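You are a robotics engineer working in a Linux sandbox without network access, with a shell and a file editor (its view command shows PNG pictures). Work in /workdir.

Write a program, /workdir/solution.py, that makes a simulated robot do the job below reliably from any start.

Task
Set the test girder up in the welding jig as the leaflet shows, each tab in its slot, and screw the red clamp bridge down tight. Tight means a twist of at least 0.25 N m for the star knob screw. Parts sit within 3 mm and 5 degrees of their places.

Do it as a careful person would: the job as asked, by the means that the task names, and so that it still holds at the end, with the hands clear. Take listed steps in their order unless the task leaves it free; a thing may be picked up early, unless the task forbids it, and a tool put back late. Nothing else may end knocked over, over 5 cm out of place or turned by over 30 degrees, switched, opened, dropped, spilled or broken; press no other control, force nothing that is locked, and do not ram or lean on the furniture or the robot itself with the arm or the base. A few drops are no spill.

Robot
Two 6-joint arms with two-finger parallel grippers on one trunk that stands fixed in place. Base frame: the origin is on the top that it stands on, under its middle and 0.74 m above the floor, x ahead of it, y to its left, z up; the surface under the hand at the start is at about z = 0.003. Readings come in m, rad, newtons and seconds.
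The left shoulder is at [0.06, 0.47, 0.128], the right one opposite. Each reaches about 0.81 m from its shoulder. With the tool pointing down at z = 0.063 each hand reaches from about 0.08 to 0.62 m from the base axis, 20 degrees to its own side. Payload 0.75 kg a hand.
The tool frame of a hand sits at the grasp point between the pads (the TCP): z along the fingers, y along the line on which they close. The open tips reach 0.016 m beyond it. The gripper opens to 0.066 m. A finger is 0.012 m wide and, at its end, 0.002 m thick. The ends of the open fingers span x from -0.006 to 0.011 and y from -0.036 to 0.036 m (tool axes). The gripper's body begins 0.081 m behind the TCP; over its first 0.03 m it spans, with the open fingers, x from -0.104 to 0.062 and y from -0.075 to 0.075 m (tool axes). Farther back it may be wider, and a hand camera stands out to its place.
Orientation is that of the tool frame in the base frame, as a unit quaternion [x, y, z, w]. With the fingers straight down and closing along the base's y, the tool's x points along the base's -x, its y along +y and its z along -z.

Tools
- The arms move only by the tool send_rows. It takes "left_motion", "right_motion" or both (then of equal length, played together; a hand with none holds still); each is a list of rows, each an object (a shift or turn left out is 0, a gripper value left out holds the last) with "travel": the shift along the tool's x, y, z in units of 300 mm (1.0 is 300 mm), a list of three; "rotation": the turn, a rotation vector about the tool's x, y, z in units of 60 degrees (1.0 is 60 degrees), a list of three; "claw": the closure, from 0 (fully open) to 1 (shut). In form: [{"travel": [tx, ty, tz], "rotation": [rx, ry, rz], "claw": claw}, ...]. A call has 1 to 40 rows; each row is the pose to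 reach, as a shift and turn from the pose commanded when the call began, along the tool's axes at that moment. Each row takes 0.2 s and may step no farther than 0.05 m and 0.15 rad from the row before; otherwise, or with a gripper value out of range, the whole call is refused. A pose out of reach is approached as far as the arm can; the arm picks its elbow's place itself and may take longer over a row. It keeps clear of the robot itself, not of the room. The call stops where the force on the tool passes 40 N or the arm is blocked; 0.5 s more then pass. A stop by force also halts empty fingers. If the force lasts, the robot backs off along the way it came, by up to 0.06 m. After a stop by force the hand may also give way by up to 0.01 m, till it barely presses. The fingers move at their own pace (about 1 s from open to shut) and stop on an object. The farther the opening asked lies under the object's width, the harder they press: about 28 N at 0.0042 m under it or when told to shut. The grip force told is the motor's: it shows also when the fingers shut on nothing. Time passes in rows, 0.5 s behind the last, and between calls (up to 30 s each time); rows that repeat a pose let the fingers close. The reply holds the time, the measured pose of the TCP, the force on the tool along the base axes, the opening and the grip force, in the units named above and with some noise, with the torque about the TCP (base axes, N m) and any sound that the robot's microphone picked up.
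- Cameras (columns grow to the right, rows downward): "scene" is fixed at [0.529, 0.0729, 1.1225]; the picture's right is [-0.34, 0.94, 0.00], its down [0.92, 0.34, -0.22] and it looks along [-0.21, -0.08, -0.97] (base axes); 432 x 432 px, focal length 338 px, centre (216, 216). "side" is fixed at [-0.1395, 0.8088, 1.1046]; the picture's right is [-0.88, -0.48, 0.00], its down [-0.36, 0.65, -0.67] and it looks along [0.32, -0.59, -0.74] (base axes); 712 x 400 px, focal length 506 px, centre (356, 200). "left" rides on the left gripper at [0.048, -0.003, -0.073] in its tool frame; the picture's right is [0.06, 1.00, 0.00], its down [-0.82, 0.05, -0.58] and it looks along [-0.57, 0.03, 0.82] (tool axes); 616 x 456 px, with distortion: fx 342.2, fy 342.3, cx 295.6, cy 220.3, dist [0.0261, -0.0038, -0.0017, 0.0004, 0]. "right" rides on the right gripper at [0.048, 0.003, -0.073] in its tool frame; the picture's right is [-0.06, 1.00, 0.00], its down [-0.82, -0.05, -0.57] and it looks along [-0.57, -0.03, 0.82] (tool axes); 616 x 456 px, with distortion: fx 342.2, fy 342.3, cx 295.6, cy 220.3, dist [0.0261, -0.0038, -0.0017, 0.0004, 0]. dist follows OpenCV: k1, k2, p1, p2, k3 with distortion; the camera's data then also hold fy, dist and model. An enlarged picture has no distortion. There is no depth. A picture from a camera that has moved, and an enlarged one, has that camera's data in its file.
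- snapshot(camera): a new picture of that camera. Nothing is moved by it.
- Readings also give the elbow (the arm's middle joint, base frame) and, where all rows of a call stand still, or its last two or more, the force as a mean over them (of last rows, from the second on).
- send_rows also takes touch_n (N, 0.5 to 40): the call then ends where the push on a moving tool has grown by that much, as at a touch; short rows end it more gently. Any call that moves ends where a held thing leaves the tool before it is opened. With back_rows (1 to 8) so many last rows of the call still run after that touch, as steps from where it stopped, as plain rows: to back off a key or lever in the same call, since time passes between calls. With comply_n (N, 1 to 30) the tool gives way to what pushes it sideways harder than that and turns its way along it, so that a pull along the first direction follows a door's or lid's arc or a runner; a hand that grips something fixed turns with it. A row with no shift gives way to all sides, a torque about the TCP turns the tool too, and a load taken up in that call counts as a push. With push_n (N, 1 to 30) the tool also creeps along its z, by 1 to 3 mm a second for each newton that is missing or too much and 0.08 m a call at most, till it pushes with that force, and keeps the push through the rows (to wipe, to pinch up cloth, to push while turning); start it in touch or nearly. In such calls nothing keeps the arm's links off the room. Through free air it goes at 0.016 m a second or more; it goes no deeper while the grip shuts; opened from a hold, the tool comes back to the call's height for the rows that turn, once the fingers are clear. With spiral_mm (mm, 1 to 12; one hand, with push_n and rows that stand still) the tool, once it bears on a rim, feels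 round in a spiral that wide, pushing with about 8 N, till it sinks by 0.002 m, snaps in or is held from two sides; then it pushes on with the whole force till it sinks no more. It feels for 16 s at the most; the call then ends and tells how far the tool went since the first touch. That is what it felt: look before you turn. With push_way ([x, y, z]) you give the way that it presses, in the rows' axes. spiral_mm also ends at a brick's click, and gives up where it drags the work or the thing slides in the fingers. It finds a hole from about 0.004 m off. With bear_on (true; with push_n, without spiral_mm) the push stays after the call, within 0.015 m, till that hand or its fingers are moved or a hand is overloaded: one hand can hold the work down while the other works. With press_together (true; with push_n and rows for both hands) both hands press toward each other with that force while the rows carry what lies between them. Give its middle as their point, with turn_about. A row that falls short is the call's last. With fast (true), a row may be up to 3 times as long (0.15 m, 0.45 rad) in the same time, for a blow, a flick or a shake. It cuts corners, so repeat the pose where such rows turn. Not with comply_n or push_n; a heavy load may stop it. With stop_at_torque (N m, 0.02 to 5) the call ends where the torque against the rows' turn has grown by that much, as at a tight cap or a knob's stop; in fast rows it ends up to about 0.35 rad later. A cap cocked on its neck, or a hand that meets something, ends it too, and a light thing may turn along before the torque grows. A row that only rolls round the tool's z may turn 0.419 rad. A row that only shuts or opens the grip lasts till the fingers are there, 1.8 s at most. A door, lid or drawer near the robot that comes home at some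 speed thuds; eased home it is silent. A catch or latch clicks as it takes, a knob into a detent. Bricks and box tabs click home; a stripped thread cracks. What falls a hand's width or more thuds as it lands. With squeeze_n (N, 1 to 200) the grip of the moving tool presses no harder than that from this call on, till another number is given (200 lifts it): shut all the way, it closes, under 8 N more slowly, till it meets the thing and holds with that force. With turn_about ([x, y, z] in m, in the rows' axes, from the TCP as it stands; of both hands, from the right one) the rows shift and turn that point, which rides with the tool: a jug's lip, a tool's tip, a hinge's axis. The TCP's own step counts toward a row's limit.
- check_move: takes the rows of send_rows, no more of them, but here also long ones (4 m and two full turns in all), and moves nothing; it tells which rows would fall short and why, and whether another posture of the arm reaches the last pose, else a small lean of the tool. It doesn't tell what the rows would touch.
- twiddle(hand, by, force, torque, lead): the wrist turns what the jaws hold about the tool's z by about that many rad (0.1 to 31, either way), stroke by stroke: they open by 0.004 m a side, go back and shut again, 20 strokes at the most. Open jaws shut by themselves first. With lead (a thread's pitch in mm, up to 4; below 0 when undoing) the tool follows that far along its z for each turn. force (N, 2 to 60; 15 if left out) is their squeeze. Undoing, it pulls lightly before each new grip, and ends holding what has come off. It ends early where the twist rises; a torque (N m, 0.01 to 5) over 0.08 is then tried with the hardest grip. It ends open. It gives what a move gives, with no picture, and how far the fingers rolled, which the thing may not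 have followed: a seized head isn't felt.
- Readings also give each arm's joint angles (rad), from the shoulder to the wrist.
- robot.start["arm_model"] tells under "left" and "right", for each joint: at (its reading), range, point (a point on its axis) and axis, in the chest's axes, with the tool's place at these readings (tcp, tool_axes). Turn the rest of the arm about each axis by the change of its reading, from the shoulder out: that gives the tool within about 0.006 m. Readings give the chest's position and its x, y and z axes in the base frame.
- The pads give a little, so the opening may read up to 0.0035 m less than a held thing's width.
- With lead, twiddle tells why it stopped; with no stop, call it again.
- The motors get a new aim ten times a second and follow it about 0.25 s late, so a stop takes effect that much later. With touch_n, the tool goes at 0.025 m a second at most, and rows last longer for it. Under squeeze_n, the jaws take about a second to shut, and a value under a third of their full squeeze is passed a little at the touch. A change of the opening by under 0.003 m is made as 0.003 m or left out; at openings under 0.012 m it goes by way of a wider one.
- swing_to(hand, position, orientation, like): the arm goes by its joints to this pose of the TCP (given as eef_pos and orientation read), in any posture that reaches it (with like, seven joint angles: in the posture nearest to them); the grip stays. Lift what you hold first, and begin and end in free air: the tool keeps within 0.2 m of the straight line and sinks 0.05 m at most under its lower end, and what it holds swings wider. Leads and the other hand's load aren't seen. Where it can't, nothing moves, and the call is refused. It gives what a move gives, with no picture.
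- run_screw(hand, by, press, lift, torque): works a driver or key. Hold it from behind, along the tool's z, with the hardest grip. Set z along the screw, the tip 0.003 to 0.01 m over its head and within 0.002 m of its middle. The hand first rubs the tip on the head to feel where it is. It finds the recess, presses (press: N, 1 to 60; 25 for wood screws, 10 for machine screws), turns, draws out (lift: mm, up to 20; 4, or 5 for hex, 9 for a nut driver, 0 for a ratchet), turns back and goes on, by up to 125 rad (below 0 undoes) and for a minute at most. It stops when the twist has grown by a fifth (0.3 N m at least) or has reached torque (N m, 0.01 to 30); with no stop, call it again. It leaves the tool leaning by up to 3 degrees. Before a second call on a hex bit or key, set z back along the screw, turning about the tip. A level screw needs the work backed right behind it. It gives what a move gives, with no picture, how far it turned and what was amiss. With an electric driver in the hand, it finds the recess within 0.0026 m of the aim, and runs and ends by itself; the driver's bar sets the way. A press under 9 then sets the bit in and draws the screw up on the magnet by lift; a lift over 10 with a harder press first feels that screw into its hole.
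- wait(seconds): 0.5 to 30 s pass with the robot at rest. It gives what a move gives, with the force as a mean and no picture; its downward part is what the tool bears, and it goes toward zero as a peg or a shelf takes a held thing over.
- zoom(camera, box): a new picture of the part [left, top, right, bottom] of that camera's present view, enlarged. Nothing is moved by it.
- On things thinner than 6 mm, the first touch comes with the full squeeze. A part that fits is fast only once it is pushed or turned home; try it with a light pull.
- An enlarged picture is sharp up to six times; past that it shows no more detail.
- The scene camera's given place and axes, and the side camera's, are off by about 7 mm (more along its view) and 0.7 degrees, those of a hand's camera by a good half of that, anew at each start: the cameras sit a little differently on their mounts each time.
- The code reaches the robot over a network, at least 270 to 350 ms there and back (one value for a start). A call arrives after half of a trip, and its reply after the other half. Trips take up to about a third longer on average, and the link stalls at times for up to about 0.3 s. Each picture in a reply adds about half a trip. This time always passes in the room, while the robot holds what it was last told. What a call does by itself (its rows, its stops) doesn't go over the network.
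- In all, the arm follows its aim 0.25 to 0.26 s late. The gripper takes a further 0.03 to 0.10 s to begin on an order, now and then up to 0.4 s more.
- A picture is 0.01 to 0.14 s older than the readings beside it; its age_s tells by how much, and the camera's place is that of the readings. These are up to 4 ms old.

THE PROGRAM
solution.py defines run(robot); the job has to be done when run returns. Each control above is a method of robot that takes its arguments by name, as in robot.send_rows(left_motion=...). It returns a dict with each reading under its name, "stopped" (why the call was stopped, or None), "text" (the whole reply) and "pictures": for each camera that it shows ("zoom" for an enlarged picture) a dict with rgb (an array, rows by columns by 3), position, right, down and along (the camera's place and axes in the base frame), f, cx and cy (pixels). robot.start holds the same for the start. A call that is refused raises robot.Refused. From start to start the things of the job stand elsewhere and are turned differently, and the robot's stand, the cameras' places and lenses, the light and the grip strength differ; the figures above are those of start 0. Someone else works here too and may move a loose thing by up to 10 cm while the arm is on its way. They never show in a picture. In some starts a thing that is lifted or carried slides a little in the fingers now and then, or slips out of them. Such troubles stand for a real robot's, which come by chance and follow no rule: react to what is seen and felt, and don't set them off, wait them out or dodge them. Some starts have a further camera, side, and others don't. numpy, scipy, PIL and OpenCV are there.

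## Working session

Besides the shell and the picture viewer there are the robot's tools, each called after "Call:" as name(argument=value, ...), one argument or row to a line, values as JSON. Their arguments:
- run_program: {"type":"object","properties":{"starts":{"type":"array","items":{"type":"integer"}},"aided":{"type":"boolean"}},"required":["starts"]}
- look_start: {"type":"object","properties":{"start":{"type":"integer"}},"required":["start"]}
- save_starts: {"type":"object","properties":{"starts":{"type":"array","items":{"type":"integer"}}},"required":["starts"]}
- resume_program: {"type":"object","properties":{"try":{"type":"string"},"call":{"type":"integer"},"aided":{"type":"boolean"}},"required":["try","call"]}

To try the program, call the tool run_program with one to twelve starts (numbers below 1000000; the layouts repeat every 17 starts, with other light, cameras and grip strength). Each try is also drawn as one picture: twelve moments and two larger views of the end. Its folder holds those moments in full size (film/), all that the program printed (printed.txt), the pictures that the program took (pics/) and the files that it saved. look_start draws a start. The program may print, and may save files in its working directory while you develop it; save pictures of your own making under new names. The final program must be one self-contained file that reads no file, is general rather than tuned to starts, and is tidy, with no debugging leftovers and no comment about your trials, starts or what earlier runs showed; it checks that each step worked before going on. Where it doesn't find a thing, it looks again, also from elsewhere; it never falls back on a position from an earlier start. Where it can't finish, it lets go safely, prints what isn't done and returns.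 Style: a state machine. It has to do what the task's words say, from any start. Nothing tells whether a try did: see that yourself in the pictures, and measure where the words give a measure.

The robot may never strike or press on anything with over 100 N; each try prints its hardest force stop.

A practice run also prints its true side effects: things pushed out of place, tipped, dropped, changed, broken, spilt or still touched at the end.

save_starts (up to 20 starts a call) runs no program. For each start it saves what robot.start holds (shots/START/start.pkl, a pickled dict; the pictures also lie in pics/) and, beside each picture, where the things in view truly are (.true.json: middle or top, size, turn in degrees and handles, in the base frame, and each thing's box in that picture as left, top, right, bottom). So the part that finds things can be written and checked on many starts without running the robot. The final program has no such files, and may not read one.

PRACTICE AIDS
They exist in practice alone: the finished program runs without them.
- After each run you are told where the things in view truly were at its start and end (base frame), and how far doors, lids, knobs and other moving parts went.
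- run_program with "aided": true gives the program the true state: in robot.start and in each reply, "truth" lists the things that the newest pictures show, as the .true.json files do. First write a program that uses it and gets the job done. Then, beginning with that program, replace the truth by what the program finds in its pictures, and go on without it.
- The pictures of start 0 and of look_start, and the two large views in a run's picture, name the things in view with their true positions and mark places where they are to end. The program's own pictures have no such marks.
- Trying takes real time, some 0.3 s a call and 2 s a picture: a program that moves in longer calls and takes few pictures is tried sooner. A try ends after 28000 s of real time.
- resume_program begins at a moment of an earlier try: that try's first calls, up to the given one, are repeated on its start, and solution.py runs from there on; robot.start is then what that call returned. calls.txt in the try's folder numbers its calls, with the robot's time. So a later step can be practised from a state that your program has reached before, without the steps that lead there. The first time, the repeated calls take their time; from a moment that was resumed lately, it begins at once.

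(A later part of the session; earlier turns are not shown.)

```bash
cd /workdir; cat src/e_arm.py
```

```text
from d_vision import *  # dev

# ---------------------------------------------------------------- one arm

OPEN = 66 * MM
STAGE = 6.5 * MM
PINCH = np.array([4, 0, 12]) * MM
WAIST_INWARD, WAIST_OUTWARD = 1.345, 1.13
# Standard deviations of what is unknown: joint offsets, sag, the base's shift and tilt, the camera's mount.
FAULTS = np.r_[np.array([3, 3, 3, 3, 3, 6, 0.2, 0.2, 0.4, 0.4]) * DEG, np.array([20, 20, 4]) * MM, 0.6 * DEG,
               0.6 * DEG, np.full(3, 3 * MM), np.full(3, 0.4 * DEG)]
# How far the command leads a joint that comes to rest going down, and going up; what each N m on the shoulder adds.
FRICTION = np.array([(-2.3, -12, -12, -2, -5.5, -2), (2.5, 10, 2, 3, 2, 2.3)]) * 1e-3
DROOP = np.array([(0, -4.6, 0, 0, 0, 0), (0, -2.3, 0, 0, 0, 0)]) * 1e-3


class Arm:
    """Moves one arm, and learns where its camera and fingers truly are for given joint readings."""

    def __init__(self, robot, hand):
        self.robot, self.hand = robot, hand
        self.chain = Chain(robot.start["arm_model"][hand], np.array(robot.start["chest position"]))
        self.side = np.sign(self.chain.shoulder[1])
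        self.footing = self.chain.shoulder * (1, 1, 0)
        self.foot = Body(ARM_BASE, pose(self.footing))
        self.limits = self.chain.range.copy()
        self.limits[0] = sorted((-self.side * WAIST_INWARD, self.side * WAIST_OUTWARD))
        self.limits[4, 0] = 0.12
        self.limits[2, 0] = self.chain.crook + 0.15
        self.sightings, self.load, self.hold = [], None, None
        self.read(robot.start)
        self.command, self.friction, self.heading, self.unsure = self.q, FRICTION.copy(), np.ones(6, int), 0.0
        self.lens = View(robot.start["pictures"][hand])
        self.mount = inv(read_pose(robot.start, hand)) @ self.lens.given
        self.eye, self.eye_cov = self.mount, spread(3, 0.3)
        self.believe(np.zeros(len(FAULTS)), np.diag(FAULTS ** 2))
        outward = rot(Z * self.side * 62 * DEG)
        self.rest = self.chain.inverse(pose(self.foot.place + outward @ (0.3, 0, 0.25), outward @ rot(Y * math.pi)))

    def read(self, reply):
        self.reading = list(reply[self.hand + "_joint angles"])
        q = self.chain.inverse(read_pose(reply, self.hand), self.chain.joints(self.reading))
        self.q = self.chain.joints(self.reading) if q is None else q
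        self.width = reply[self.hand + "_gripper_width"]
        self.twist = -read_pose(reply, self.hand)[:3, 2] @ reply[self.hand + "_torque"]
        if self.load:
            self.load.pose = self.tool() @ self.hold

    # -- the learnt model

    def believe(self, faults, cov):
        self.faults, self.cov = faults, cov
        self.base = nudged(np.eye(4), np.r_[faults[10:15], 0], self.chain.shoulder)
        self.bracket = nudged(self.mount, faults[15:])
        self.foot.pose = pose(self.footing + faults[10:13] * (1, 1, 0))

    def weights(self, q):
        """The rough torque of gravity on the four middle joints."""
        upper, fore = self.chain.upper * math.sin(q[1] + self.chain.crook), self.chain.fore * math.sin(q[1] + q[2])
        c, s, roll, pitch = math.cos(q[1] + q[2]), math.sin(q[1] + q[2]), q[3], q[4]
        hand = 0.81 * (c * math.cos(roll) * math.sin(pitch) + s * math.cos(pitch))
        return np.array([20 * upper + 12.5 * fore + hand, 12.5 * fore + hand,
                         -0.81 * s * math.sin(roll) * math.sin(pitch),
                         0.81 * (c * math.sin(pitch) + s * math.cos(roll) * math.cos(pitch))])

    def offsets(self, q):
        return self.faults[:6] + np.r_[0, self.faults[6:10] * self.weights(q), 0]

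    def camera(self, q):
        return self.base @ self.chain.forward(q + self.offsets(q)) @ self.bracket

    def tool(self, q=None):
        return self.camera(self.q if q is None else q) @ inv(self.eye)

    def slopes(self, q):
        """How the camera's pose changes with each of the faults."""
        flange, points, axes = self.chain.frames(q + self.offsets(q))
        flange, points, axes = self.base @ flange, apply(self.base, points), axes @ self.base[:3, :3].T
        eye = apply(flange, self.bracket[:3, 3])
        joints = np.vstack([np.cross(axes, eye - points).T, axes.T])
        tilts = np.vstack([np.cross([X, Y], eye - self.chain.shoulder).T, np.eye(3)[:, :2]])
        return np.hstack([joints, joints[:, 1:5] * self.weights(q), np.eye(6)[:, :3], tilts,
                          np.kron(np.eye(2), flange[:3, :3])])

    def doubt(self, q):
        """The covariance of the camera's pose."""
        slopes = self.slopes(q)
        return slopes @ self.cov @ slopes.T + (spread(1.5, 0.4) if self.load else spread(0.6, 0.15))

    def trim(self, view):
        """Make the model agree, hereabouts, with a view whose pose has been found from a fixture."""
        self.base = view.pose @ inv(self.camera(view.q)) @ self.base

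    def untrim(self):
        self.believe(self.faults, self.cov)

    def learn(self, view, cov):
        """Take in a view whose pose has been found from a fixture."""
        self.untrim()
        self.sightings.append((view.q, view.pose, np.linalg.inv(cov + spread(0.25, 0.06))))
        for _ in range(3 if len(self.sightings) < 6 else 1):
            firmness, pull = np.diag(FAULTS ** -2), -self.faults / FAULTS ** 2
            for q, seen, weight in self.sightings:
                slopes, miss = self.slopes(q), gap(self.camera(q), seen)
                weight = weight / max(1.0, miss @ weight @ miss / 40) if len(self.sightings) > 5 else weight
                firmness = firmness + slopes.T @ weight @ slopes
                pull = pull + slopes.T @ weight @ miss
            cov = np.linalg.inv(firmness)
            self.believe(self.faults + cov @ pull, cov)

    def learn_fingers(self, view):
        """Find from their outline where the fingers lie before the camera."""
        view.blind = []
        tool = view.pose @ inv(self.eye)
        turn = np.kron(np.eye(2), tool[:3, :3])
        fit = align([view], self.fingers(tool, self.width), [], view.eye, turn @ self.eye_cov @ turn.T)
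        if fit.support > 0.4:
            self.eye = inv(fit.moved(tool)) @ view.pose
            self.eye_cov = turn.T @ fit.cov @ turn + spread(0.2, 0.03)
        return fit.support > 0.4

    def solve(self, tool, margin=0.06, exact=True):
        """The joint readings that bring the true tool to a pose, or None."""
        q = self.chain.inverse(inv(self.base) @ tool @ self.eye @ inv(self.bracket))
        if q is None:
            return None
        q = q - (self.offsets(q - self.faults[:6]) if exact else self.faults[:6])
        q[5] = wrap(q[5])
        return q if self.margin(q) >= margin else None

    def margin(self, q):
        return float(min((q - self.limits[:, 0]).min(), (self.limits[:, 1] - q).min()))

    def joints_for(self, tool):
        q = self.solve(tool, 0.0)
        if q is None:
            raise Trouble(f"a pose is out of the {self.hand} arm's reach")
        return q

    # -- its bodies

    @staticmethod
    def fingers(tool, width):
        return [Body(shape, tool @ pose(Y * side * width / 2)) for side, shape in FINGERS.items()]

    def links(self, q):
        """The tool's pose, and the palm, the forearm and the upper arm."""
        flange, points, axes = self.chain.frames(q + self.offsets(q))
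        tool = self.base @ flange @ self.bracket @ inv(self.eye)
        limbs = [Body(shape, self.base @ pose(points[i], axes_from(axes[1], points[i + 1] - points[i])))
                 for shape, i in ((FOREARM, 2), (UPPER_ARM, 1))]
        return tool, [Body(PALM, tool)] + limbs

    def bodies(self, q=None, width=None):
        tool, links = self.links(self.q if q is None else q)
        return self.fingers(tool, self.width if width is None else width) + links

    def guarded(self, q, width):
        """Whether the robot, going by its readings, would find the hand too near to the arm's foot."""
        tool = self.chain.forward(q)
        if norm(tool[:3, 3] - self.footing) > 0.3:
            return False
        points = np.vstack([apply(body.pose, body.shape.cloud) for body in self.fingers(tool, width) + [Body(PALM, tool)]])
        return (np.linalg.norm((points - self.footing)[points[:, 2] < GUARD_HEIGHT, :2], axis=1) < GUARD_RADIUS).any()

    # -- its camera

    def look(self, target=None, size=0.1):
        """A view of the hand's camera; with a target, enlarged to about that size round it."""
        self.lens.pose = self.camera(self.q)
        frame = np.array([self.lens.width, self.lens.height])
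        share = 1 if target is None else max(0.2, size * self.lens.focal[1] / norm(target - self.lens.eye) / frame[1])
        if share > 0.85:
            picture = self.robot.snapshot(camera=self.hand)["pictures"][self.hand]
        else:
            corner = np.clip(self.lens.project(target) - frame * share / 2, 0, frame * (1 - share))
            box = [int(v) for v in np.r_[corner, corner + frame * share]]
            picture = self.robot.zoom(camera=self.hand, box=box)["pictures"]["zoom"]
        view = View(picture)
        q = self.chain.inverse(view.given @ inv(self.mount), self.q)
        view.q = self.q if q is None else q
        view.pose, view.cov = self.camera(view.q), self.doubt(view.q)
        view.blind = self.fingers(view.pose @ inv(self.eye), self.width)
        return view

    # -- its moves

    def send(self, commands, claw=None, **options):
        """Play rows that lead through commanded joint angles; returns why they were cut short, if they were."""
        reply = None
        for first in range(0, len(commands), 40):
            back = inv(self.chain.forward(self.command))
            steps = [back @ self.chain.forward(q) for q in commands[first:first + 40]]
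            rows = [{"travel": (step[:3, 3] / 0.3).tolist(), "rotation": (rotvec(step[:3, :3]) / (60 * DEG)).tolist(),
                     **({} if claw is None else {"claw": claw})} for step in steps]
            reply = self.robot.send_rows(**{self.hand + "_motion": rows}, **options)
            self.command = commands[first + len(rows) - 1]
            self.read(reply)
            cut = reply["stopped"] or ("out of reach" in reply["text"] and "out of reach")
            if cut or "push_n" in options:
                self.sync()
                return cut or None
        return None

    def leads(self, q):
        """How far the command has to lead each joint, going down and going up."""
        return self.friction + DROOP * self.weights(q)[0]

    def aim(self, q):
        return q + self.leads(q)[self.heading, range(6)]

    def sync(self):
        """Give the robot a whole command for where the arm is; rows only tell it changes."""
        self.command = self.q + self.leads(self.q).mean(0)
        at = self.chain.forward(self.command)
        with contextlib.suppress(self.robot.Refused):
            self.read(self.robot.swing_to(hand=self.hand, position=at[:3, 3].tolist(), like=self.reading,
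                                          orientation=Rotation.from_matrix(at[:3, :3]).as_quat().tolist()))

    def relax(self):
        """Stop pressing on whatever the tool touches."""
        self.send([self.q + self.leads(self.q).mean(0)] * 2)

    def play(self, commands):
        cut = self.send(commands + commands[-1:])
        if cut:
            raise Trouble(f"the {self.hand} arm stopped: {cut}")

    def follow(self, waypoints, stride=0.04, last_stride=None):
        """Go through joint waypoints, with each command ahead of its joint by that joint's friction."""
        before, commands = self.heading.copy(), [self.command]
        here, turned, last = self.q, self.q, np.zeros(6)
        for q in waypoints:
            heading = np.where(np.abs(q - here) > 7e-4, q > here, self.heading).astype(int)
            turned = np.where(heading != self.heading, here, turned)
            self.heading = heading
            if last.any() and unit(last) @ unit(q - here) < 0.8:
                commands.append(commands[-1])
            for share in (0.15, 1):
                commands += self.between(commands[-1], self.aim(here + (q - here) * share),
                                         last_stride if last_stride and q is waypoints[-1] else stride)
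            self.unsure += 1.5 * norm(q - here)
            here, last = q, q - here
        self.play(commands[1:])
        self.learn_friction(before, (self.q - turned) * (2 * self.heading - 1) > 1e-3)

    def learn_friction(self, before, moved):
        ahead, behind = (self.heading, range(6)), (1 - self.heading, range(6))
        self.unsure /= self.unsure + 1
        surprise = self.command - self.aim(self.q)
        surprise *= np.maximum(self.unsure, 1 - 5e-3 / np.maximum(np.abs(surprise), 1e-6)) * np.where(moved, 1, 0.7)
        self.friction[ahead] += surprise
        self.friction[behind] += surprise * np.where(self.heading == before, 0.7, 0.3)
        self.friction += (FRICTION - self.friction) * 0.08
        band = np.maximum(self.friction[1] - self.friction[0], 0.5 * np.ptp(FRICTION, axis=0))
        self.friction[behind] = self.friction[ahead] + band * (1 - 2 * self.heading)

    def between(self, a, b, stride):
        count = 1
        while True:
            steps = [a + (b - a) * k / count for k in range(count + 1)]
            poses = [self.chain.forward(q) for q in steps]
            worst = max(max(norm(g[:3]) / stride, norm(g[3:]) / 0.13) for g in map(gap, poses, poses[1:]))
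            if worst <= 1:
                return steps[1:]
            count = max(count + 1, int(count * worst))

    def line(self, *tools):
        """Joint waypoints along straight lines from where the tool is through the given poses."""
        out, here = [], self.tool()
        for tool in tools:
            step = gap(here, tool)
            count = int(max(norm(step[:3]) / 0.03, norm(step[3:]) / 0.15)) + 1
            out += [self.joints_for(blend(here, tool, k / count)) for k in range(1, count + 1)]
            here = tool
        if np.abs(np.diff([self.q] + out, axis=0)).max() > 1.2:
            raise Trouble(f"the {self.hand} wrist would have to turn over")
        return out

    def miss(self, tool, way, points):
        """How far points that ride with the tool are from where that pose would have them: across a way, and along."""
        miss = apply(self.tool(), points) - apply(tool, points)
        return np.linalg.norm(np.cross(miss, way), axis=1).max(), float((miss @ way).mean())

    def reach(self, tool, within, stride=0.012):
        """Go straight to a pose, and on toward it while the tool stays short."""
        for _ in range(3):
            self.follow(self.line(tool), stride)
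            if norm(self.tool()[:3, 3] - tool[:3, 3]) < within:
                break

    def poise(self, tool, way, points, within, back=10 * MM):
        """Come to a pose exactly: slowly, and with every joint last moving as it will on the way ahead."""
        q = self.joints_for(tool)
        behind = shifted(tool, -way * back)
        lean = self.joints_for(behind) - q
        lean = np.sign(lean + 1e-4) * np.maximum(np.abs(lean), np.array([3, 7, 5, 3, 4, 3]) * 1e-3)
        for _ in range(3):
            self.follow(self.line(behind)[:-1] + [q + lean, q + 0.75 * lean, q], 0.008, max(1.1 * MM, within))
            across, along = self.miss(tool, way, points)
            if across < within and abs(along) < 2.5 * MM:
                break

    def advance(self, tool, way, beyond, firmness=1.0):
        """Go on to a pose and a little beyond, in stages so short that a blocked tool presses only lightly.

        Returns how far the tool stays short of the pose.
        """
        short = (tool[:3, 3] - self.tool()[:3, 3]) @ way
        while True:
            q = self.joints_for(shifted(tool, -way * max(short - firmness * STAGE, -beyond)))
            self.play(self.between(self.command, self.aim(q), 1.6 * MM))
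            before, short = short, (tool[:3, 3] - self.tool()[:3, 3]) @ way
            if before - firmness * STAGE <= -beyond or before - short < 0.25 * STAGE or short < 0.5 * MM - beyond:
                return short

    def spread_fingers(self, width):
        self.send([self.command], claw=float(np.clip(1 - width / OPEN, 0, 1)))

    def take(self, part, hold):
        """Note that the fingers hold a part, whose pose in the tool's frame is `hold`; or none."""
        self.load, self.hold = part, hold
        self.unsure += 3

    def press(self, force, **options):
        """Push what is held straight down."""
        return self.send([self.command] * 3, push_n=force, push_way=(-self.tool()[2, :3]).tolist(), **options)

    def roll(self, to, pace=0.4, **options):
        """Turn the last joint alone to an angle; returns why that was cut short, if it was."""
        start = self.command
        count = int(abs(to - start[5]) / pace) + 1
        commands = [np.r_[start[:5], angle] for angle in np.linspace(start[5], to, count + 1)[1:]] + [np.r_[start[:5], to]]
        batch = min(40, int(3 / pace))
        for first in range(0, count + 1, batch):
            cut = self.send(commands[first:first + batch], **options)
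            if cut:
                return cut
        return None

    def slides(self):
        """Guesses at the held part's pose: as it was, or slid and turned between the pads, or pushed up there."""
        tool, part, guesses = self.tool(), self.load, []
        for scale, up, odds in ((0.25, 0, 0), (1.2, 0, 3), (1.2, 7, 5), (3, 0, 8)):
            slide = spread((3 * scale, 0.3, 3 * scale), np.array([0.3, 5, 0.3]) * scale + (0.6, 0, 0.6), tool[:3, :3])
            cov = part.spinless(repivot(slide, apply(tool, PINCH), part.spot)) + part.loose(0.3, 0.3)
            guesses.append((shifted(part.pose, Z * up * MM), cov, odds))
        return guesses
```

```bash
cd /workdir; cat src/f_world.py
```

```text
from e_arm import *  # dev

# ---------------------------------------------------------------- what is known of the table

NEEDED = {DISC: 6, STUD: 1, BOTTOM_FLANGE: 1, WEB: 1, STIFFENER: 4, END_PLATE: 2, TOP_FLANGE: 1, BRIDGE: 1, SCREW: 2}
TABLE, TABLE_RADIUS, TABLE_SIDE = np.array([0.3, 0.0, 0.0]), 0.85, 0.62
UPRIGHT_PLATES = (WEB, STIFFENER, END_PLATE)
LIKELY, SURE = 0.4, 0.56
SCREW_STANDS = 103


class Part(Body):
    """A part with the covariance of its pose; `seat` is its place in the jig once it sits there.

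    It is `doubtful` as long as it has only been made out poorly, or in an odd pose.
    """

    def __init__(self, kind, at, cov):
        super().__init__(kind.shape, at, kind.name)
        self.kind, self.cov, self.seat, self.failures, self.doubtful = kind, cov, None, [], False

    @property
    def spot(self):
        return apply(self.pose, self.kind.spot)

    def twin_near(self, at):
        return self.kind.twin_near(self.pose, at)

    def spinless(self, cov):
        """A covariance without the turn that leaves a round part as it is, but for that of its lobes."""
        axis = np.r_[0, 0, 0, self.pose[:3, 2]] * self.kind.round
        keep = np.eye(6) - np.outer(axis, axis)
        return keep @ cov @ keep + np.outer(axis, axis) * (self.kind.spin / 2) ** 2

    def loose(self, shift, turn):
        return self.spinless(spread(shift, turn))

    def near(self, cov, odds=0):
        """A guess at its pose: a pose, a covariance about the spot and the logarithm of the odds against it."""
        return self.pose, cov, odds

    def wobble(self, at, lean=0.0):
        """The covariance, about the spot, of the play that the part has in its seat."""
        lean = lean or (0.8 if self.kind in UPRIGHT_PLATES else 0.1)
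        play = spread((0.6, 0.6, 0.15), (lean, lean / 3, 0.4), at[:3, :3])
        return self.spinless(repivot(play, at[:3, 3], apply(at, self.kind.spot)))

    def stands(self, at):
        """Guesses at how it stands in a seat: squarely, or, for a plate, tipped to either side."""
        tips = [at @ pose(turn=tipped(X, lean)) for lean in (-10, 10) if self.kind in UPRIGHT_PLATES]
        return [(at, self.wobble(at), 0)] + [(tip, self.wobble(tip, 2.5), 6) for tip in tips]

    @property
    def leans(self):
        return bool(self.seat) and angle(self.pose[:3, 2], Z) > 1 * DEG


class Gate:
    """A shift from a seat at which a part is lined up to within `play`; a seated part may `guide` it."""

    def __init__(self, shift, play, guide=None):
        self.shift, self.play, self.guide = np.array(shift, float) * MM, play * MM, guide


class Seat:
    """A place for a part on a body, or on the table, with the gates on the way in."""

    def __init__(self, kind, on, local, gates=(), cost=0.0):
        self.kind, self.on, self.local, self.gates, self.cost = kind, on, local, gates, cost

    @property
    def pose(self):
        return self.local if self.on is None else self.on.pose @ self.local


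OVER_HOLE, OVER_SLOT = Gate((0, 0, 25), 0.8), Gate((0, 0, 10), 0.6, BOTTOM_FLANGE)


def leaflet_steps(jig):
    """The seats of each step of the leaflet."""
    return [[Seat(DISC, jig, at(*hole), [OVER_HOLE]) for hole in DISC_HOLES],
            [Seat(STUD, jig, at(*STUD_HOLE), [OVER_HOLE])],
            [Seat(BOTTOM_FLANGE, jig, at(), [Gate((0, 0, 20), 1.2)])],
            [Seat(WEB, jig, at(z=6, turn=ALONG), [OVER_SLOT])],
            [Seat(STIFFENER, jig, at(x, y, 6), [Gate((x, 0, 14), 4), Gate((x / 4, 0, 11), 1.5, BOTTOM_FLANGE),
                                                Gate((x / 40, 0, 10), 0.6, BOTTOM_FLANGE)])
             for x, y, *_ in STIFFENER_SLOTS],
            [Seat(END_PLATE, jig, at(x, y, 6), [Gate((0, y / 18, 24), 2.5), OVER_SLOT]) for x, y, *_ in END_SLOTS],
            [Seat(TOP_FLANGE, jig, at(z=66), [Gate((0, 0, 10), 0.6, WEB)])],
            [Seat(BRIDGE, jig, at(), [Gate((0, 0, 11), 0.7, TOP_FLANGE)])],
            [Seat(SCREW, jig, at(x, y, 94), [Gate((0, 0, 93), 0.8, BRIDGE), Gate((0, 0, 7), 0.8)]) for x, y in INSERTS]]


def slid_to(level, at):
    """A level pose, shifted and turned in its plane to come nearest to another one."""
    return nudged(level, gap(level, at) * (1, 1, 0, 0, 0, 1))


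def along_ray(eye, point, size):
    ray = np.r_[unit(point - eye) * size * MM, 0, 0, 0]
    return np.outer(ray, ray)


def levelled(at, eye, middle, height):
    """A fixture's pose slid along the line of sight through its middle to the height, and set level."""
    point = apply(at, middle)
    point = eye + (point - eye) * (height + middle[2] - eye[2]) / (point[2] - eye[2])
    return yawed(point, math.atan2(at[1, 0], at[0, 0])) @ pose(-middle)


class World:
    """The fixtures and the parts. The jig fixes the frame: it is taken to stand level where it was first seen."""

    def __init__(self, feet):
        self.pole = Body(POLE, np.eye(4))
        self.stand = [self.pole] + feet
        self.jig = self.rack = self.block = self.leaflet = None
        self.parts, self.steps = [], []

    @property
    def fixtures(self):
        return [body for body in (self.jig, self.rack, self.block) if body]

    def bodies(self, *without):
        known = self.fixtures + [self.leaflet] * bool(self.leaflet) + self.stand + self.parts
        return [body for body in known if body not in without]

    def missing(self, kind):
        return NEEDED[kind] - sum(part.kind is kind for part in self.parts)

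    def find_jig(self, view):
        pairs = ring_pairs(view)
        if pairs:
            model, seen = (p[:, :2] @ (1, 1j) for p in (pairs[0], view.on_level(pairs[1], JIG_TOP)))
            turn = np.angle(np.vdot(model - model.mean(), seen - seen.mean()))
            place = seen.mean() - np.exp(1j * turn) * model.mean()
            self.jig = Body(JIG, yawed((place.real, place.imag, JIG_TOP), turn), "jig")
            self.steps = leaflet_steps(self.jig)

    def anchor(self, view, fixture):
        """Correct a view's pose and covariance by a fixture and what sits in it; returns whether that worked."""
        bodies = [fixture] + [p for p in self.parts if p.seat and p.kind is not SCREW and fixture is self.jig]
        fit = align([view], bodies, self.bodies(*bodies), fixture.middle, view.doubt_at(fixture.middle))
        if fit.amount < 12 or fit.support < 0.3:
            return False
        view.pose = fit.unmoved(view.pose)
        view.cov = repivot(fit.cov, fit.pivot, view.eye)
        return True

    def track(self, views, part, *guesses):
        """Fit a part to views from the likeliest of some guesses.

        Returns whether the views bear it out, or None where they show too little of it.
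        """
        others = self.bodies(part)
        taken = [explained(view, others) for view in views]
        guesses = [(at @ spin, cov, odds + 2 * bool(spin[0, 1])) for at, cov, odds in guesses for spin in part.kind.spins]
        fits = [(align(views, [Body(part.shape, at)], others, apply(at, part.kind.spot), cov, taken), at, odds)
                for at, cov, odds in guesses]
        if fits[0][0].extent < 12:
            return None
        fit, at, _ = max(fits, key=lambda entry: entry[0].merit - entry[2])
        if fit.support < 0.38:
            return False
        part.pose, part.cov = fit.moved(at), fit.cov + part.loose(0.15, 0.3)
        if len(views) == 1:
            part.cov += along_ray(views[0].eye, part.spot, 8 * norm(part.spot - views[0].eye))
        return True

    def check_seated(self, views, *kinds):
        """Measure how the seated parts of some kinds lie within their play, and whether a plate has tipped."""
        for part in [part for kind in kinds for part in self.seated(kind)]:
            square = slid_to(part.seat.pose, part.pose)
            guesses = [part.near(part.wobble(part.pose, 2.5))] * part.leans + part.stands(square)
            if self.track(views, part, *guesses) and angle(part.pose[:3, 2], Z) < 4 * DEG:
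                part.pose = slid_to(square, part.pose)

    def find_fixtures(self, view):
        self.block = self.block or self.find_fixture(view, BLOCK, "block", (-110, -40, 26), WOOD, 0.25)
        self.leaflet = self.leaflet or self.find_fixture(view, LEAFLET, "leaflet", (9, -90, 16), BLACK, 0.3, 1.0)
        if not self.rack:
            self.rack = self.find_fixture(view, RACK, "rack", (50, 100, 10), WOOD, 0.15)
            self.parts += [Part(kind, self.rack.pose @ place, None) for kind, place in RACK_PLACES if self.rack]

    def find_missing(self, view, centre=TABLE, radius=TABLE_RADIUS):
        for kind in (BRIDGE, STUD, DISC, SCREW, BOTTOM_FLANGE, TOP_FLANGE, WEB, END_PLATE, STIFFENER):
            if self.missing(kind) and (self.rack or kind.shape.paint != PLAIN):
                self.parts += self.find(view, kind, centre, radius)

    def find_fixture(self, view, shape, name, spot, paint, least, swing=math.pi):
        spot, others = np.array(spot) * MM, self.bodies()
        rests, best = [(yawed((0, 0, 0), -swing) @ pose(-spot * (1, 1, 0)), 2 * swing)], (least, None)
        for guess in hunt(view, shape, spot, rests, TABLE, TABLE_RADIUS, others, paint, most=6):
            body = Body(shape, guess)
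            cov = spread((4, 4, 1), (0.5, 0.5, 2)) + along_ray(view.eye, body.middle, 6)
            fit = align([view], [body], others, body.middle, cov)
            body = Body(shape, levelled(fit.moved(guess), view.eye, spot, 0), name)
            if fit.support > best[0] and fit.amount > 25 and room([body], self.fixtures, 0) > -5 * MM:
                best = (fit.support, body)
        return best[1]

    def sockets(self, kind):
        """The poses of a part that stands in a hole."""
        jig = [self.jig.pose @ at(*hole) for hole in JIG_HOLES]
        block = [[self.block.pose @ at(*hole) for hole in holes] if self.block else []
                 for holes in (BLOCK_HOLES, SCREW_HOLES)]
        if kind not in (DISC, STUD, SCREW):
            return [self.rack.pose @ place for owner, place in RACK_PLACES if owner is kind and self.rack]
        if kind is SCREW:
            return [hole @ at(z=SCREW_STANDS - hole[2, 3] / MM) for hole in block[1]] + [
                hole @ at(z=SCREW_STANDS - 30) for hole in jig]
        return jig + block[0]

    def berths(self, part, toward, least=20 * MM):
        """Free places where a part can wait on its way toward a point, the cheapest first."""
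        kind, seats = part.kind, []
        if kind in (DISC, STUD):
            seats += [Seat(kind, self.jig, at(*hole), [OVER_HOLE]) for hole in JIG_HOLES]
            seats += [Seat(kind, self.block, at(*hole), [OVER_HOLE]) for hole in BLOCK_HOLES if self.block]
        elif kind is SCREW and self.block:
            seats += [Seat(kind, self.block, at(x, y, SCREW_STANDS), [Gate((0, 0, 44), 0.8)]) for x, y, _ in SCREW_HOLES]
        elif kind is BRIDGE and self.block:
            seats += [Seat(kind, self.block, at(x, y, z, ALONG), cost=1.5) for x, z in ((-5, 46), (-170, 26))
                      for y in (-60, -90)]
        elif self.rack:
            places = [place for owner, place in RACK_PLACES if owner is kind]
            places += [at(159, y, 10, ALONG) for y in (-45, 45) if kind is STIFFENER]
            seats += [Seat(kind, self.rack, place, [Gate((0, 0, 20), 0.6)]) for place in places]
        others = [other for other in self.parts if other is not part]
        seats = [seat for seat in seats if all(Body(kind.shape, seat.pose).distance(o, 5 * MM) > 4 * MM for o in others)]
        rng, obstacles, spots = np.random.default_rng(len(part.failures)), self.bodies(part), []
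        rests = [rest for rest, _ in kind.rests if kind is BRIDGE or len(kind.rests) == 1 or abs(rest[2, 2]) < 0.9][:2]
        for _ in range(600):
            place = (rng.uniform(0.1, 0.5), rng.uniform(-0.42, 0.42) * rng.choice((0.3, 1)), 0)
            spot = yawed(place, rng.uniform(0, 2 * math.pi)) @ rests[rng.integers(3) // 2 % len(rests)]
            if len(spots) < 60 and room([Body(kind.shape, shifted(spot, Z * 20 * MM))], obstacles, 19 * MM) > 18 * MM \
                    and all(Body(kind.shape, spot).distance(o, 19 * MM) > 18 * MM for o in obstacles):
                spots.append(Seat(kind, None, spot, cost=1.5))
        for seat in seats + spots:
            seat.cost += norm(seat.pose[:3, 3] - toward) + norm(seat.pose[:3, 3] - part.place)
        return sorted((seat for seat in seats + spots if norm(seat.pose[:3, 3] - part.place) >= least),
                      key=lambda seat: seat.cost)

    def open_seats(self):
        """The empty seats of the leaflet's first step that is not done."""
        taken = [part.seat for part in self.parts]
        return next(filter(None, ([seat for seat in step if seat not in taken] for step in self.steps)), [])

    def seated(self, kind):
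        return [part for part in self.parts if part.seat and part.kind is kind]

    def guided(self, seat, guide):
        """A seat's pose, moved as far as the seated part of the guiding kind is off its own seat."""
        for part in self.seated(guide):
            return slid_to(seat.pose, slid_to(part.seat.pose, part.pose) @ inv(part.seat.pose) @ seat.pose)
        return seat.pose

    def claim(self, part):
        """Count a part as seated if it sits in an open seat; a plate may be tipped there."""
        for seat in self.open_seats():
            if seat.kind is part.kind and not part.seat:
                home = self.guided(seat, seat.gates[-1].guide)
                at = part.twin_near(home)
                step = gap(np.eye(4), inv(home) @ at)
                tipped_over = part.kind in UPRIGHT_PLATES and 4 * DEG < abs(step[3]) < 16 * DEG
                if norm(step[:2]) < 2.3 * MM and abs(step[2]) < 2.3 * MM and norm(step[3 + tipped_over:]) < 4.2 * DEG:
                    part.seat, part.pose = seat, at if tipped_over else slid_to(home, at)
        return bool(part.seat)

    def settle(self, part, eye):
        """Slide a part along the line of sight until it lies on whatever is under it."""
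        ray = (eye - part.spot) / (eye[2] - part.spot[2])
        part.pose = shifted(part.pose, -ray * part.bottom)
        for _ in range(40):
            if room([part], self.fixtures, 0) > -3.5 * MM:
                break
            part.pose = shifted(part.pose, ray * 2 * MM)

    def find(self, view, kind, centre=TABLE, radius=TABLE_RADIUS, most=None):
        """Parts of a kind that a view shows near a place and that are not known yet, the surest first."""
        others, most = self.bodies(), most or self.missing(kind)
        near = view.eye[2] < 0.6
        lying = hunt(view, kind.shape, kind.spot, kind.rests, centre, radius, others,
                     levels=(0, 0.028) if near else (0,), most=9 + 3 * most)
        leaning = hunt(view, kind.shape, kind.spot, kind.propped, centre, radius, others, most=6)
        guesses = [(guess, False) for guess in lying + leaning if abs(guess[1, 3] - self.jig.place[1]) < TABLE_SIDE]
        taken = explained(view, others)
        for socket in self.sockets(kind):
            colours = view.colours(view.project(apply(socket, kind.shape.filling)))
            if norm((socket[:3, 3] - centre)[:2]) < radius and view.shows(kind.shape.paint, colours).mean() > 0.35:
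                guesses += [(socket @ spin, True) for spin in kind.spins]
        scored = []
        for guess, standing in guesses:
            part = Part(kind, guess, None)
            cov = part.loose(2, 4 if kind is SCREW else 1) if standing else part.loose(3, (5, 5, 7))
            cov += along_ray(view.eye, part.spot, 0 if standing else 10)
            fit = align([view], [part], others, part.spot, cov)
            part.pose, part.cov = fit.moved(guess), cov
            usual = standing or np.allclose(guess[2, :3], kind.rests[0][0][2, :3])
            merit = credit(view, part, others, taken) * (1 + 0.1 * usual - 0.02 * fit.strain)
            part.doubtful = merit < SURE or not usual
            scored.append((merit, part, standing))
        found = []
        for merit, part, standing in sorted(scored, key=lambda entry: -entry[0]):
            if merit < LIKELY or len(found) == most:
                break
            if not standing and not near:
                self.settle(part, view.eye)
            sight = unit(part.spot - view.eye)
            if all(norm(np.cross(sight, other.spot - view.eye)) > 16 * MM and part.distance(other, 0) > -5 * MM
                   for other in found + self.parts):
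                part.merit = merit  # dev
                found.append(part)
        return found

    def review(self, view, part):
        """Find a part again in a near view, and correct its neighbours; returns whether it is there."""
        resting = spread((2, 2, 0.7), (1.5, 1.5, 3))
        for other in self.parts:
            if other is not part and not other.seat and other.distance(part, 0.08) < 0.08:
                self.follow(view, other, other.near(resting if other.shape.paint == PLAIN else other.loose(2, 3)))
        if part.shape.paint == PLAIN and self.follow(view, part, part.near(resting), part.near(part.loose(3, 4), 5)):
            return True
        self.parts.remove(part)
        found = self.find(view, part.kind, part.spot, 0.03, 1) or self.find(view, part.kind, part.spot, 0.15, 1)
        self.parts.append(part)
        if found:
            part.pose, part.cov = found[0].pose, found[0].cov
            self.follow(view, part, part.near(part.cov))
        return bool(found)

    def follow(self, view, part, *guesses):
        """Track a loose part; where it lies on the bare table, that tells how far off it is."""
        seen = self.track([view], part, *guesses)
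        if seen and abs(part.bottom) < 7 * MM and all(part.distance(body, 3 * MM) == 3 * MM for body in self.fixtures):
            self.settle(part, view.eye)
        return seen
```

```bash
cd /workdir; cat src/g_plan.py
```

```text
from f_world import *  # dev

# ---------------------------------------------------------------- ways through the air

LEVERS = np.array([0.7, 0.7, 0.5, 0.25, 0.3, 0.15])
CRUISE = 70 * MM


def clearance(arm, q, obstacles, most, width=None):
    """How far an arm with what it holds is from the obstacles and from itself, up to `most`."""
    *hand, forearm, upper = arm.bodies(q, width)
    hand += [Body(arm.load.shape, hand[-1].pose @ arm.hold)] if arm.load else []
    most = room([forearm, upper], [body for body in obstacles if body is not arm.foot], most)
    return room(hand, obstacles + [upper], most)


def route(arm, goal, obstacles, keep):
    """Joint waypoints to the goal that stay `keep` from the obstacles, less near both ends; None if none is found."""
    def height(q):
        tool = arm.tool(q)
        return min(tool[2, 3] - 16 * MM, Body(arm.load.shape, tool @ arm.hold).bottom if arm.load else 1)

    ends = np.array([(clearance(arm, q, obstacles, keep), height(q)) for q in (arm.q, goal)])
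    if ends[1, 0] < 2 * MM:
        return None

    def spare(q):
        away = np.linalg.norm((q - np.array([arm.q, goal])) * LEVERS, axis=1)
        needed, floor = np.minimum((ends - 3 * MM + 0.15 * away[:, None]).min(0), (keep, CRUISE))
        return min(clearance(arm, q, obstacles, needed + 50 * MM) - needed, height(q) - floor)

    def free(a, b):
        share, length = 0.0, np.abs(b - a) @ LEVERS + 1e-9
        while share < 1:
            left = spare(a + (b - a) * share)
            if left < 0:
                return False
            share += (left + 8 * MM) / length
        return True

    def raised(q, by):
        return q - np.array([0, by, 0, 0, -by * (q[4] < 1.5), 0])

    rng, known = np.random.default_rng(0), {}
    nodes = [arm.q, goal]
    fresh = [raised(q, by) for q in (arm.q, goal, (arm.q + goal) / 2) for by in (0.12, 0.3, 0.55)]
    fresh += [arm.solve(arm.tool(q) @ pose(-Z * back)) for q in (arm.q, goal) for back in (0.05, 0.12)]
    for _ in range(4):
        nodes += [q for q in fresh if q is not None and arm.margin(q) > 0.03 and spare(q) > 0]
        scaled = np.array(nodes) * LEVERS
        lengths = np.linalg.norm(scaled[:, None] - scaled, axis=2) + 0.04
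        for _ in range(60):
            for (i, j), is_free in known.items():
                lengths[i, j] = lengths[j, i] = lengths[i, j] * is_free
            before = dijkstra(lengths, indices=1, return_predecessors=True)[1]
            if before[0] < 0:
                break
            path = [0]
            while path[-1] != 1:
                path.append(before[path[-1]])
            for leg in zip(path, path[1:]):
                if leg not in known:
                    known[leg] = free(nodes[leg[0]], nodes[leg[1]])
                if not known[leg]:
                    break
            else:
                return [nodes[i] for i in path[1:]]
        fresh = [raised(arm.q + (goal - arm.q) * rng.random(), 0.6 * rng.random()) + rng.normal(size=6) * 0.3
                 for _ in range(20)]
    return None


# ---------------------------------------------------------------- places to look from

def outlooks(arm, target, distances, elevations, rolls=(0, 180)):
    """Joint readings at which the hand's camera has the target between and beyond the fingers."""
    out = []
    for distance, elevation, azimuth, roll in itertools.product(distances, elevations, range(0, 360, 20), rolls):
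        turn = rot(Z * azimuth * DEG) @ rot(Y * (90 + elevation) * DEG)
        eye = target - turn[:, 2] * distance
        turn = turn @ rot(Z * roll * DEG) @ rot(Y * 24 * DEG)
        q = arm.solve(pose(eye - turn @ arm.eye[:3, 3], turn), 0.12, False)
        if q is not None and abs(q[3]) < 2:
            out.append(q)
    return out


def vantage(arm, options, merit, subject, obstacles, keep, hiders=None):
    """Of the options with room for the arm, the best by its merit times the share of the subject in sight."""
    best, lens = (0, None), arm.lens
    for bound, q in sorted(((merit(q), q) for q in options), key=lambda entry: -entry[0]):
        if bound <= best[0]:
            break
        if clearance(arm, q, obstacles, keep, OPEN) >= keep:
            lens.pose = arm.camera(q)
            lens.blind = arm.fingers(lens.pose @ inv(arm.eye), OPEN)
            points = edge_rows(lens, [subject])[:, :3]
            points = points[::len(points) // 60 + 1]
            share = lens.sees(points, obstacles if hiders is None else hiders).mean()
            best = max(best, (bound * min(1.0, share / 0.75) ** 2, q), key=lambda entry: entry[0])
    return best[1]


# ---------------------------------------------------------------- picking and placing

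# The bridge may be taken a little askew where there is no other way; it comes square as the fingers close.
SKEWS = [nudged(np.eye(4), np.r_[0, 0, 0, X * skew * DEG], PINCH / 2) for skew in (0, -7, 7, -13, 13)]


class Stance:
    """One arm at a part with one grip: how wide it opens, how far it backs off and how far it lifts."""

    def __init__(self, arm, grip, local, at, q, cost):
        self.arm, self.grip, self.local, self.at, self.tool, self.q = arm, grip, local, at, at @ local, q
        stretch, upward_gaze = max(0.0, 1.25 - q[2]), max(0.0, self.tool[2, :3] @ arm.eye[:3, 2] + 0.55)
        self.cost = (cost + grip.cost / 2 + 0.05 / arm.margin(q) + 0.2 * q[3] ** 2 + 0.03 * q[5] ** 2
                     + 10 * stretch ** 2 + 3 * upward_gaze)
        self.opening = self.back = self.rise = None

    def vet(self, body, obstacles, slack):
        """Work out the ways in and out; returns what tight room adds to the cost, or None where there is none."""
        arm, tool, width = self.arm, self.tool, self.grip.width
        if room(arm.fingers(tool, width), obstacles, 0) < -slack or not self.arm_fits(tool, obstacles + [body]):
            return None
        for play in np.array([9, 6, 4, 2.5]) * MM:
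            self.opening = min(OPEN, width + 2 * play)
            self.back = not arm.guarded(self.q, self.opening) and self.way_out(body, obstacles, slack, play / 3)
            if self.back:
                break
        else:
            return None
        for self.rise in np.arange(20, 150, 10) * MM:
            lifted = shifted(tool, Z * self.rise)
            fingers = arm.fingers(lifted, width)
            if room(fingers, obstacles, 2 * MM) < 2 * MM - slack or not self.arm_fits(lifted, obstacles):
                return None
            if room(fingers + [Body(body.shape, shifted(body.pose, Z * self.rise))], obstacles, 13 * MM) > 12 * MM:
                return (9 * MM / play - 1) * 0.6
        return None

    def arm_fits(self, tool, obstacles):
        q = self.arm.solve(tool, min(0.04, self.arm.margin(self.q) / 2), False)
        if q is None or np.abs(q - self.q).max() > 1 or self.arm.guarded(q, self.grip.width):
            return False
        palm, *limbs = self.arm.links(q)[1]
        return (room([palm], obstacles + limbs[1:], 8 * MM) >= 8 * MM
                and room(limbs, [body for body in obstacles if body is not self.arm.foot], 12 * MM) >= 12 * MM)

    def way_out(self, body, obstacles, slack, needed):
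        """How far the open hand backs off till it is well clear, or None."""
        for back in np.array([0, 8, 18, 30, 45, 60, 80, 100]) * MM:
            tool = self.tool @ pose(-Z * back)
            free = room(self.arm.fingers(shifted(tool, Z * (3 * MM + slack)), self.opening), obstacles, 16 * MM)
            own = room(self.arm.fingers(tool, self.opening), [body], 16 * MM) if back else 0
            if free < needed or own < 0 or (back > 40 * MM and not self.arm_fits(tool, obstacles + [body])):
                return None
            if back > 40 * MM and min(free, own) > 15 * MM:
                return back
        return None


class Site:
    """A pose of a part, with the stances for it; they are vetted only when they are asked for.

    Stances are chosen with room to spare, which a `lenient` site does not ask for.
    """

    def __init__(self, kind, at, holds, obstacles, seat, lenient):
        self.body, self.obstacles, self.seat = Body(kind.shape, at), obstacles, seat
        self.slack, margin = (4 * MM, 0.025) if lenient else (0.3 * MM, 0.06)
        self.options, self.vetted = {}, {}
        skews = SKEWS if kind is BRIDGE and not seat else SKEWS[:1]
        for arm, grip in holds:
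            stances = []
            for twin, skew in itertools.product(kind.twins, skews):
                local = twin @ grip.tool @ skew
                tool = at @ local
                q = arm.solve(tool, margin, False) if tool[2, 2] < 0.1 + 0.1 * lenient else None
                if q is not None:
                    stances.append(Stance(arm, grip, local, at, q, 14 * abs(skew[1, 2])))
            if stances:
                self.options[arm, grip] = sorted(stances, key=lambda stance: stance.cost)

    def stance(self, hold):
        if hold not in self.vetted:
            best = None
            for stance in self.options.get(hold, ()):
                if best and stance.cost >= best.cost:
                    break
                extra = stance.vet(self.body, self.obstacles, self.slack)
                if extra is not None:
                    stance.cost += extra
                    best = stance if not best or stance.cost < best.cost else best
            self.vetted[hold] = best
        return self.vetted[hold]


class Move:
    """One carrying of a part by one arm to a seat; `cost` includes the moves that have to follow."""

    def __init__(self, part, pick, place, seat, cost):
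        self.part, self.pick, self.place, self.seat, self.cost = part, pick, place, seat, cost


def cheapest_move(part, start, end, limit=math.inf):
    """The cheapest move between two sites, or None where there is none under the limit."""
    best = None
    bounds = {hold: start.options[hold][0].cost + end.options[hold][0].cost + part.failures.count(hold)
              for hold in start.options if hold in end.options}
    for hold in sorted(bounds, key=bounds.get):
        if bounds[hold] >= limit:
            break
        if end.stance(hold) and start.stance(hold):
            cost = start.stance(hold).cost + end.stance(hold).cost + part.failures.count(hold)
            if cost < limit:
                best, limit = Move(part, start.stance(hold), end.stance(hold), end.seat, cost), cost
    return best


class Planner:
    """Chooses the next move: straight to a seat, by way of berths, or to get a thing out of the way."""

    RELAY = 4

    def __init__(self, world, arms):
        self.world, self.arms = world, arms

    def site(self, part, seat=None, without=(), holds=None, lenient=False):
        """Where a part lies, or a seat for it; it has no stances while a loose thing is in the part's own way."""
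        at, obstacles = seat.pose if seat else part.pose, self.world.bodies(part, *without)
        loose = [other for other in self.world.parts if not other.seat and other in obstacles]
        passage = [Body(part.shape, shifted(at, Z * height * MM)) for height in (0 if seat else 8, 16, 30)]
        if any(body.distance(other, 0) < (0 if seat else -2.5 * MM) for body in passage for other in loose):
            holds = []
        elif holds is None:
            arms = [arm for arm in self.arms if norm(at[:3, 3] - arm.chain.shoulder) < 0.85]
            holds = list(itertools.product(arms, part.kind.grips))
        return Site(part.kind, at, holds, obstacles, seat, lenient)

    def again(self, part, seat):
        return cheapest_move(part, self.site(part), self.site(part, seat))

    def direct(self, parts, seats, without=()):
        best, ends = None, {}
        for part in parts:
            start = self.site(part, None, without)
            for seat in seats:
                near = norm(part.place - seat.pose[:3, 3]) < 0.15
                if near or seat not in ends:
                    end = self.site(part, seat, without)
                    ends.update({} if near else {seat: end})
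                best = cheapest_move(part, start, end if near else ends[seat], best.cost if best else math.inf) or best
        return best

    def relayed(self, part, seat, without=()):
        """The first of two or three moves that bring a part to a seat."""
        start, end = self.site(part, None, without), self.site(part, seat, without)
        if not any(map(start.stance, start.options)) or not any(map(end.stance, end.options)):
            return None
        firsts, lasts, best = [], [], None
        for berth in self.world.berths(part, seat.pose[:3, 3]):
            if best and berth.cost + self.RELAY + 1 > best.cost:
                break
            site = self.site(part, berth, without)
            first, last = cheapest_move(part, start, site), cheapest_move(part, site, end)
            if first and last:
                first.cost += last.cost + berth.cost + self.RELAY
                best = first if not best or first.cost < best.cost else best
            elif first or last:
                (firsts if first else lasts).append((site, first or last))
        if best:
            return best
        firsts, lasts = (sorted(legs, key=lambda leg: leg[0].seat.cost + leg[1].cost)[:8] for legs in (firsts, lasts))
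        for (one, first), (two, last) in itertools.product(firsts, lasts):
            middle = cheapest_move(part, one, two)
            if middle:
                first.cost += middle.cost + last.cost + one.seat.cost + two.seat.cost + 2 * self.RELAY
                return first
        return None

    def toward(self, parts, seats, without=()):
        """The cheapest first move of one of the parts toward one of the seats."""
        best = self.direct(parts, seats, without)
        if best and best.cost < self.RELAY + 2:
            return best
        pairs = sorted(itertools.product(parts, seats), key=lambda pair: norm(pair[0].place - pair[1].pose[:3, 3]))
        for part, seat in pairs:
            move = self.relayed(part, seat, without)
            if move:
                return best if best and best.cost < move.cost else move
        return best

    def aside(self, part, holds=None):
        """The cheapest move of a part to a berth off the jig."""
        start, best = self.site(part, holds=holds), None
        for berth in self.world.berths(part, part.place):
            if berth.on is not self.world.jig and (not best or berth.cost < best.cost):
                move = cheapest_move(part, start, self.site(part, berth, holds=holds))
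                if move:
                    move.cost += berth.cost
                    best = move if not best or move.cost < best.cost else best
        return best

    def held(self, arm, grip, seats):
        """The cheapest move of what an arm holds, as it now lies in the fingers, to one of the seats."""
        hold, best = (arm, Grip(inv(arm.hold), grip.width, 0)), None
        for seat in seats:
            if not best or seat.cost < best[0]:
                place = self.site(arm.load, seat, holds=[hold], lenient=True).stance(hold)
                if place and (not best or seat.cost + place.cost < best[0]):
                    best = (seat.cost + place.cost, place, seat)
        return best and best[1:]

    def next_move(self, seats):
        loose = [part for part in self.world.parts if not part.seat]
        parts = [part for part in loose if part.kind is seats[0].kind]
        alike = [part for part in self.world.parts if part.seat and part.kind is seats[0].kind]
        move = self.toward(parts, seats)
        if move:
            return move
        wanted = parts + [Body(seat.kind.shape, shifted(seat.pose, Z * 30 * MM)) for seat in seats]
        gaps = {other: min(other.distance(body, 0.1) for body in wanted + [self.world.jig] if body is not other)
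                for other in loose}
        for other in sorted(gaps, key=gaps.get)[:4]:
            if gaps[other] < 0.1 and self.toward([part for part in parts if part is not other], seats, [other]):
                move = self.aside(other)
                if move:
                    return move
        return self.direct([part for part in alike if self.toward(parts, [part.seat], [part])], seats)
```

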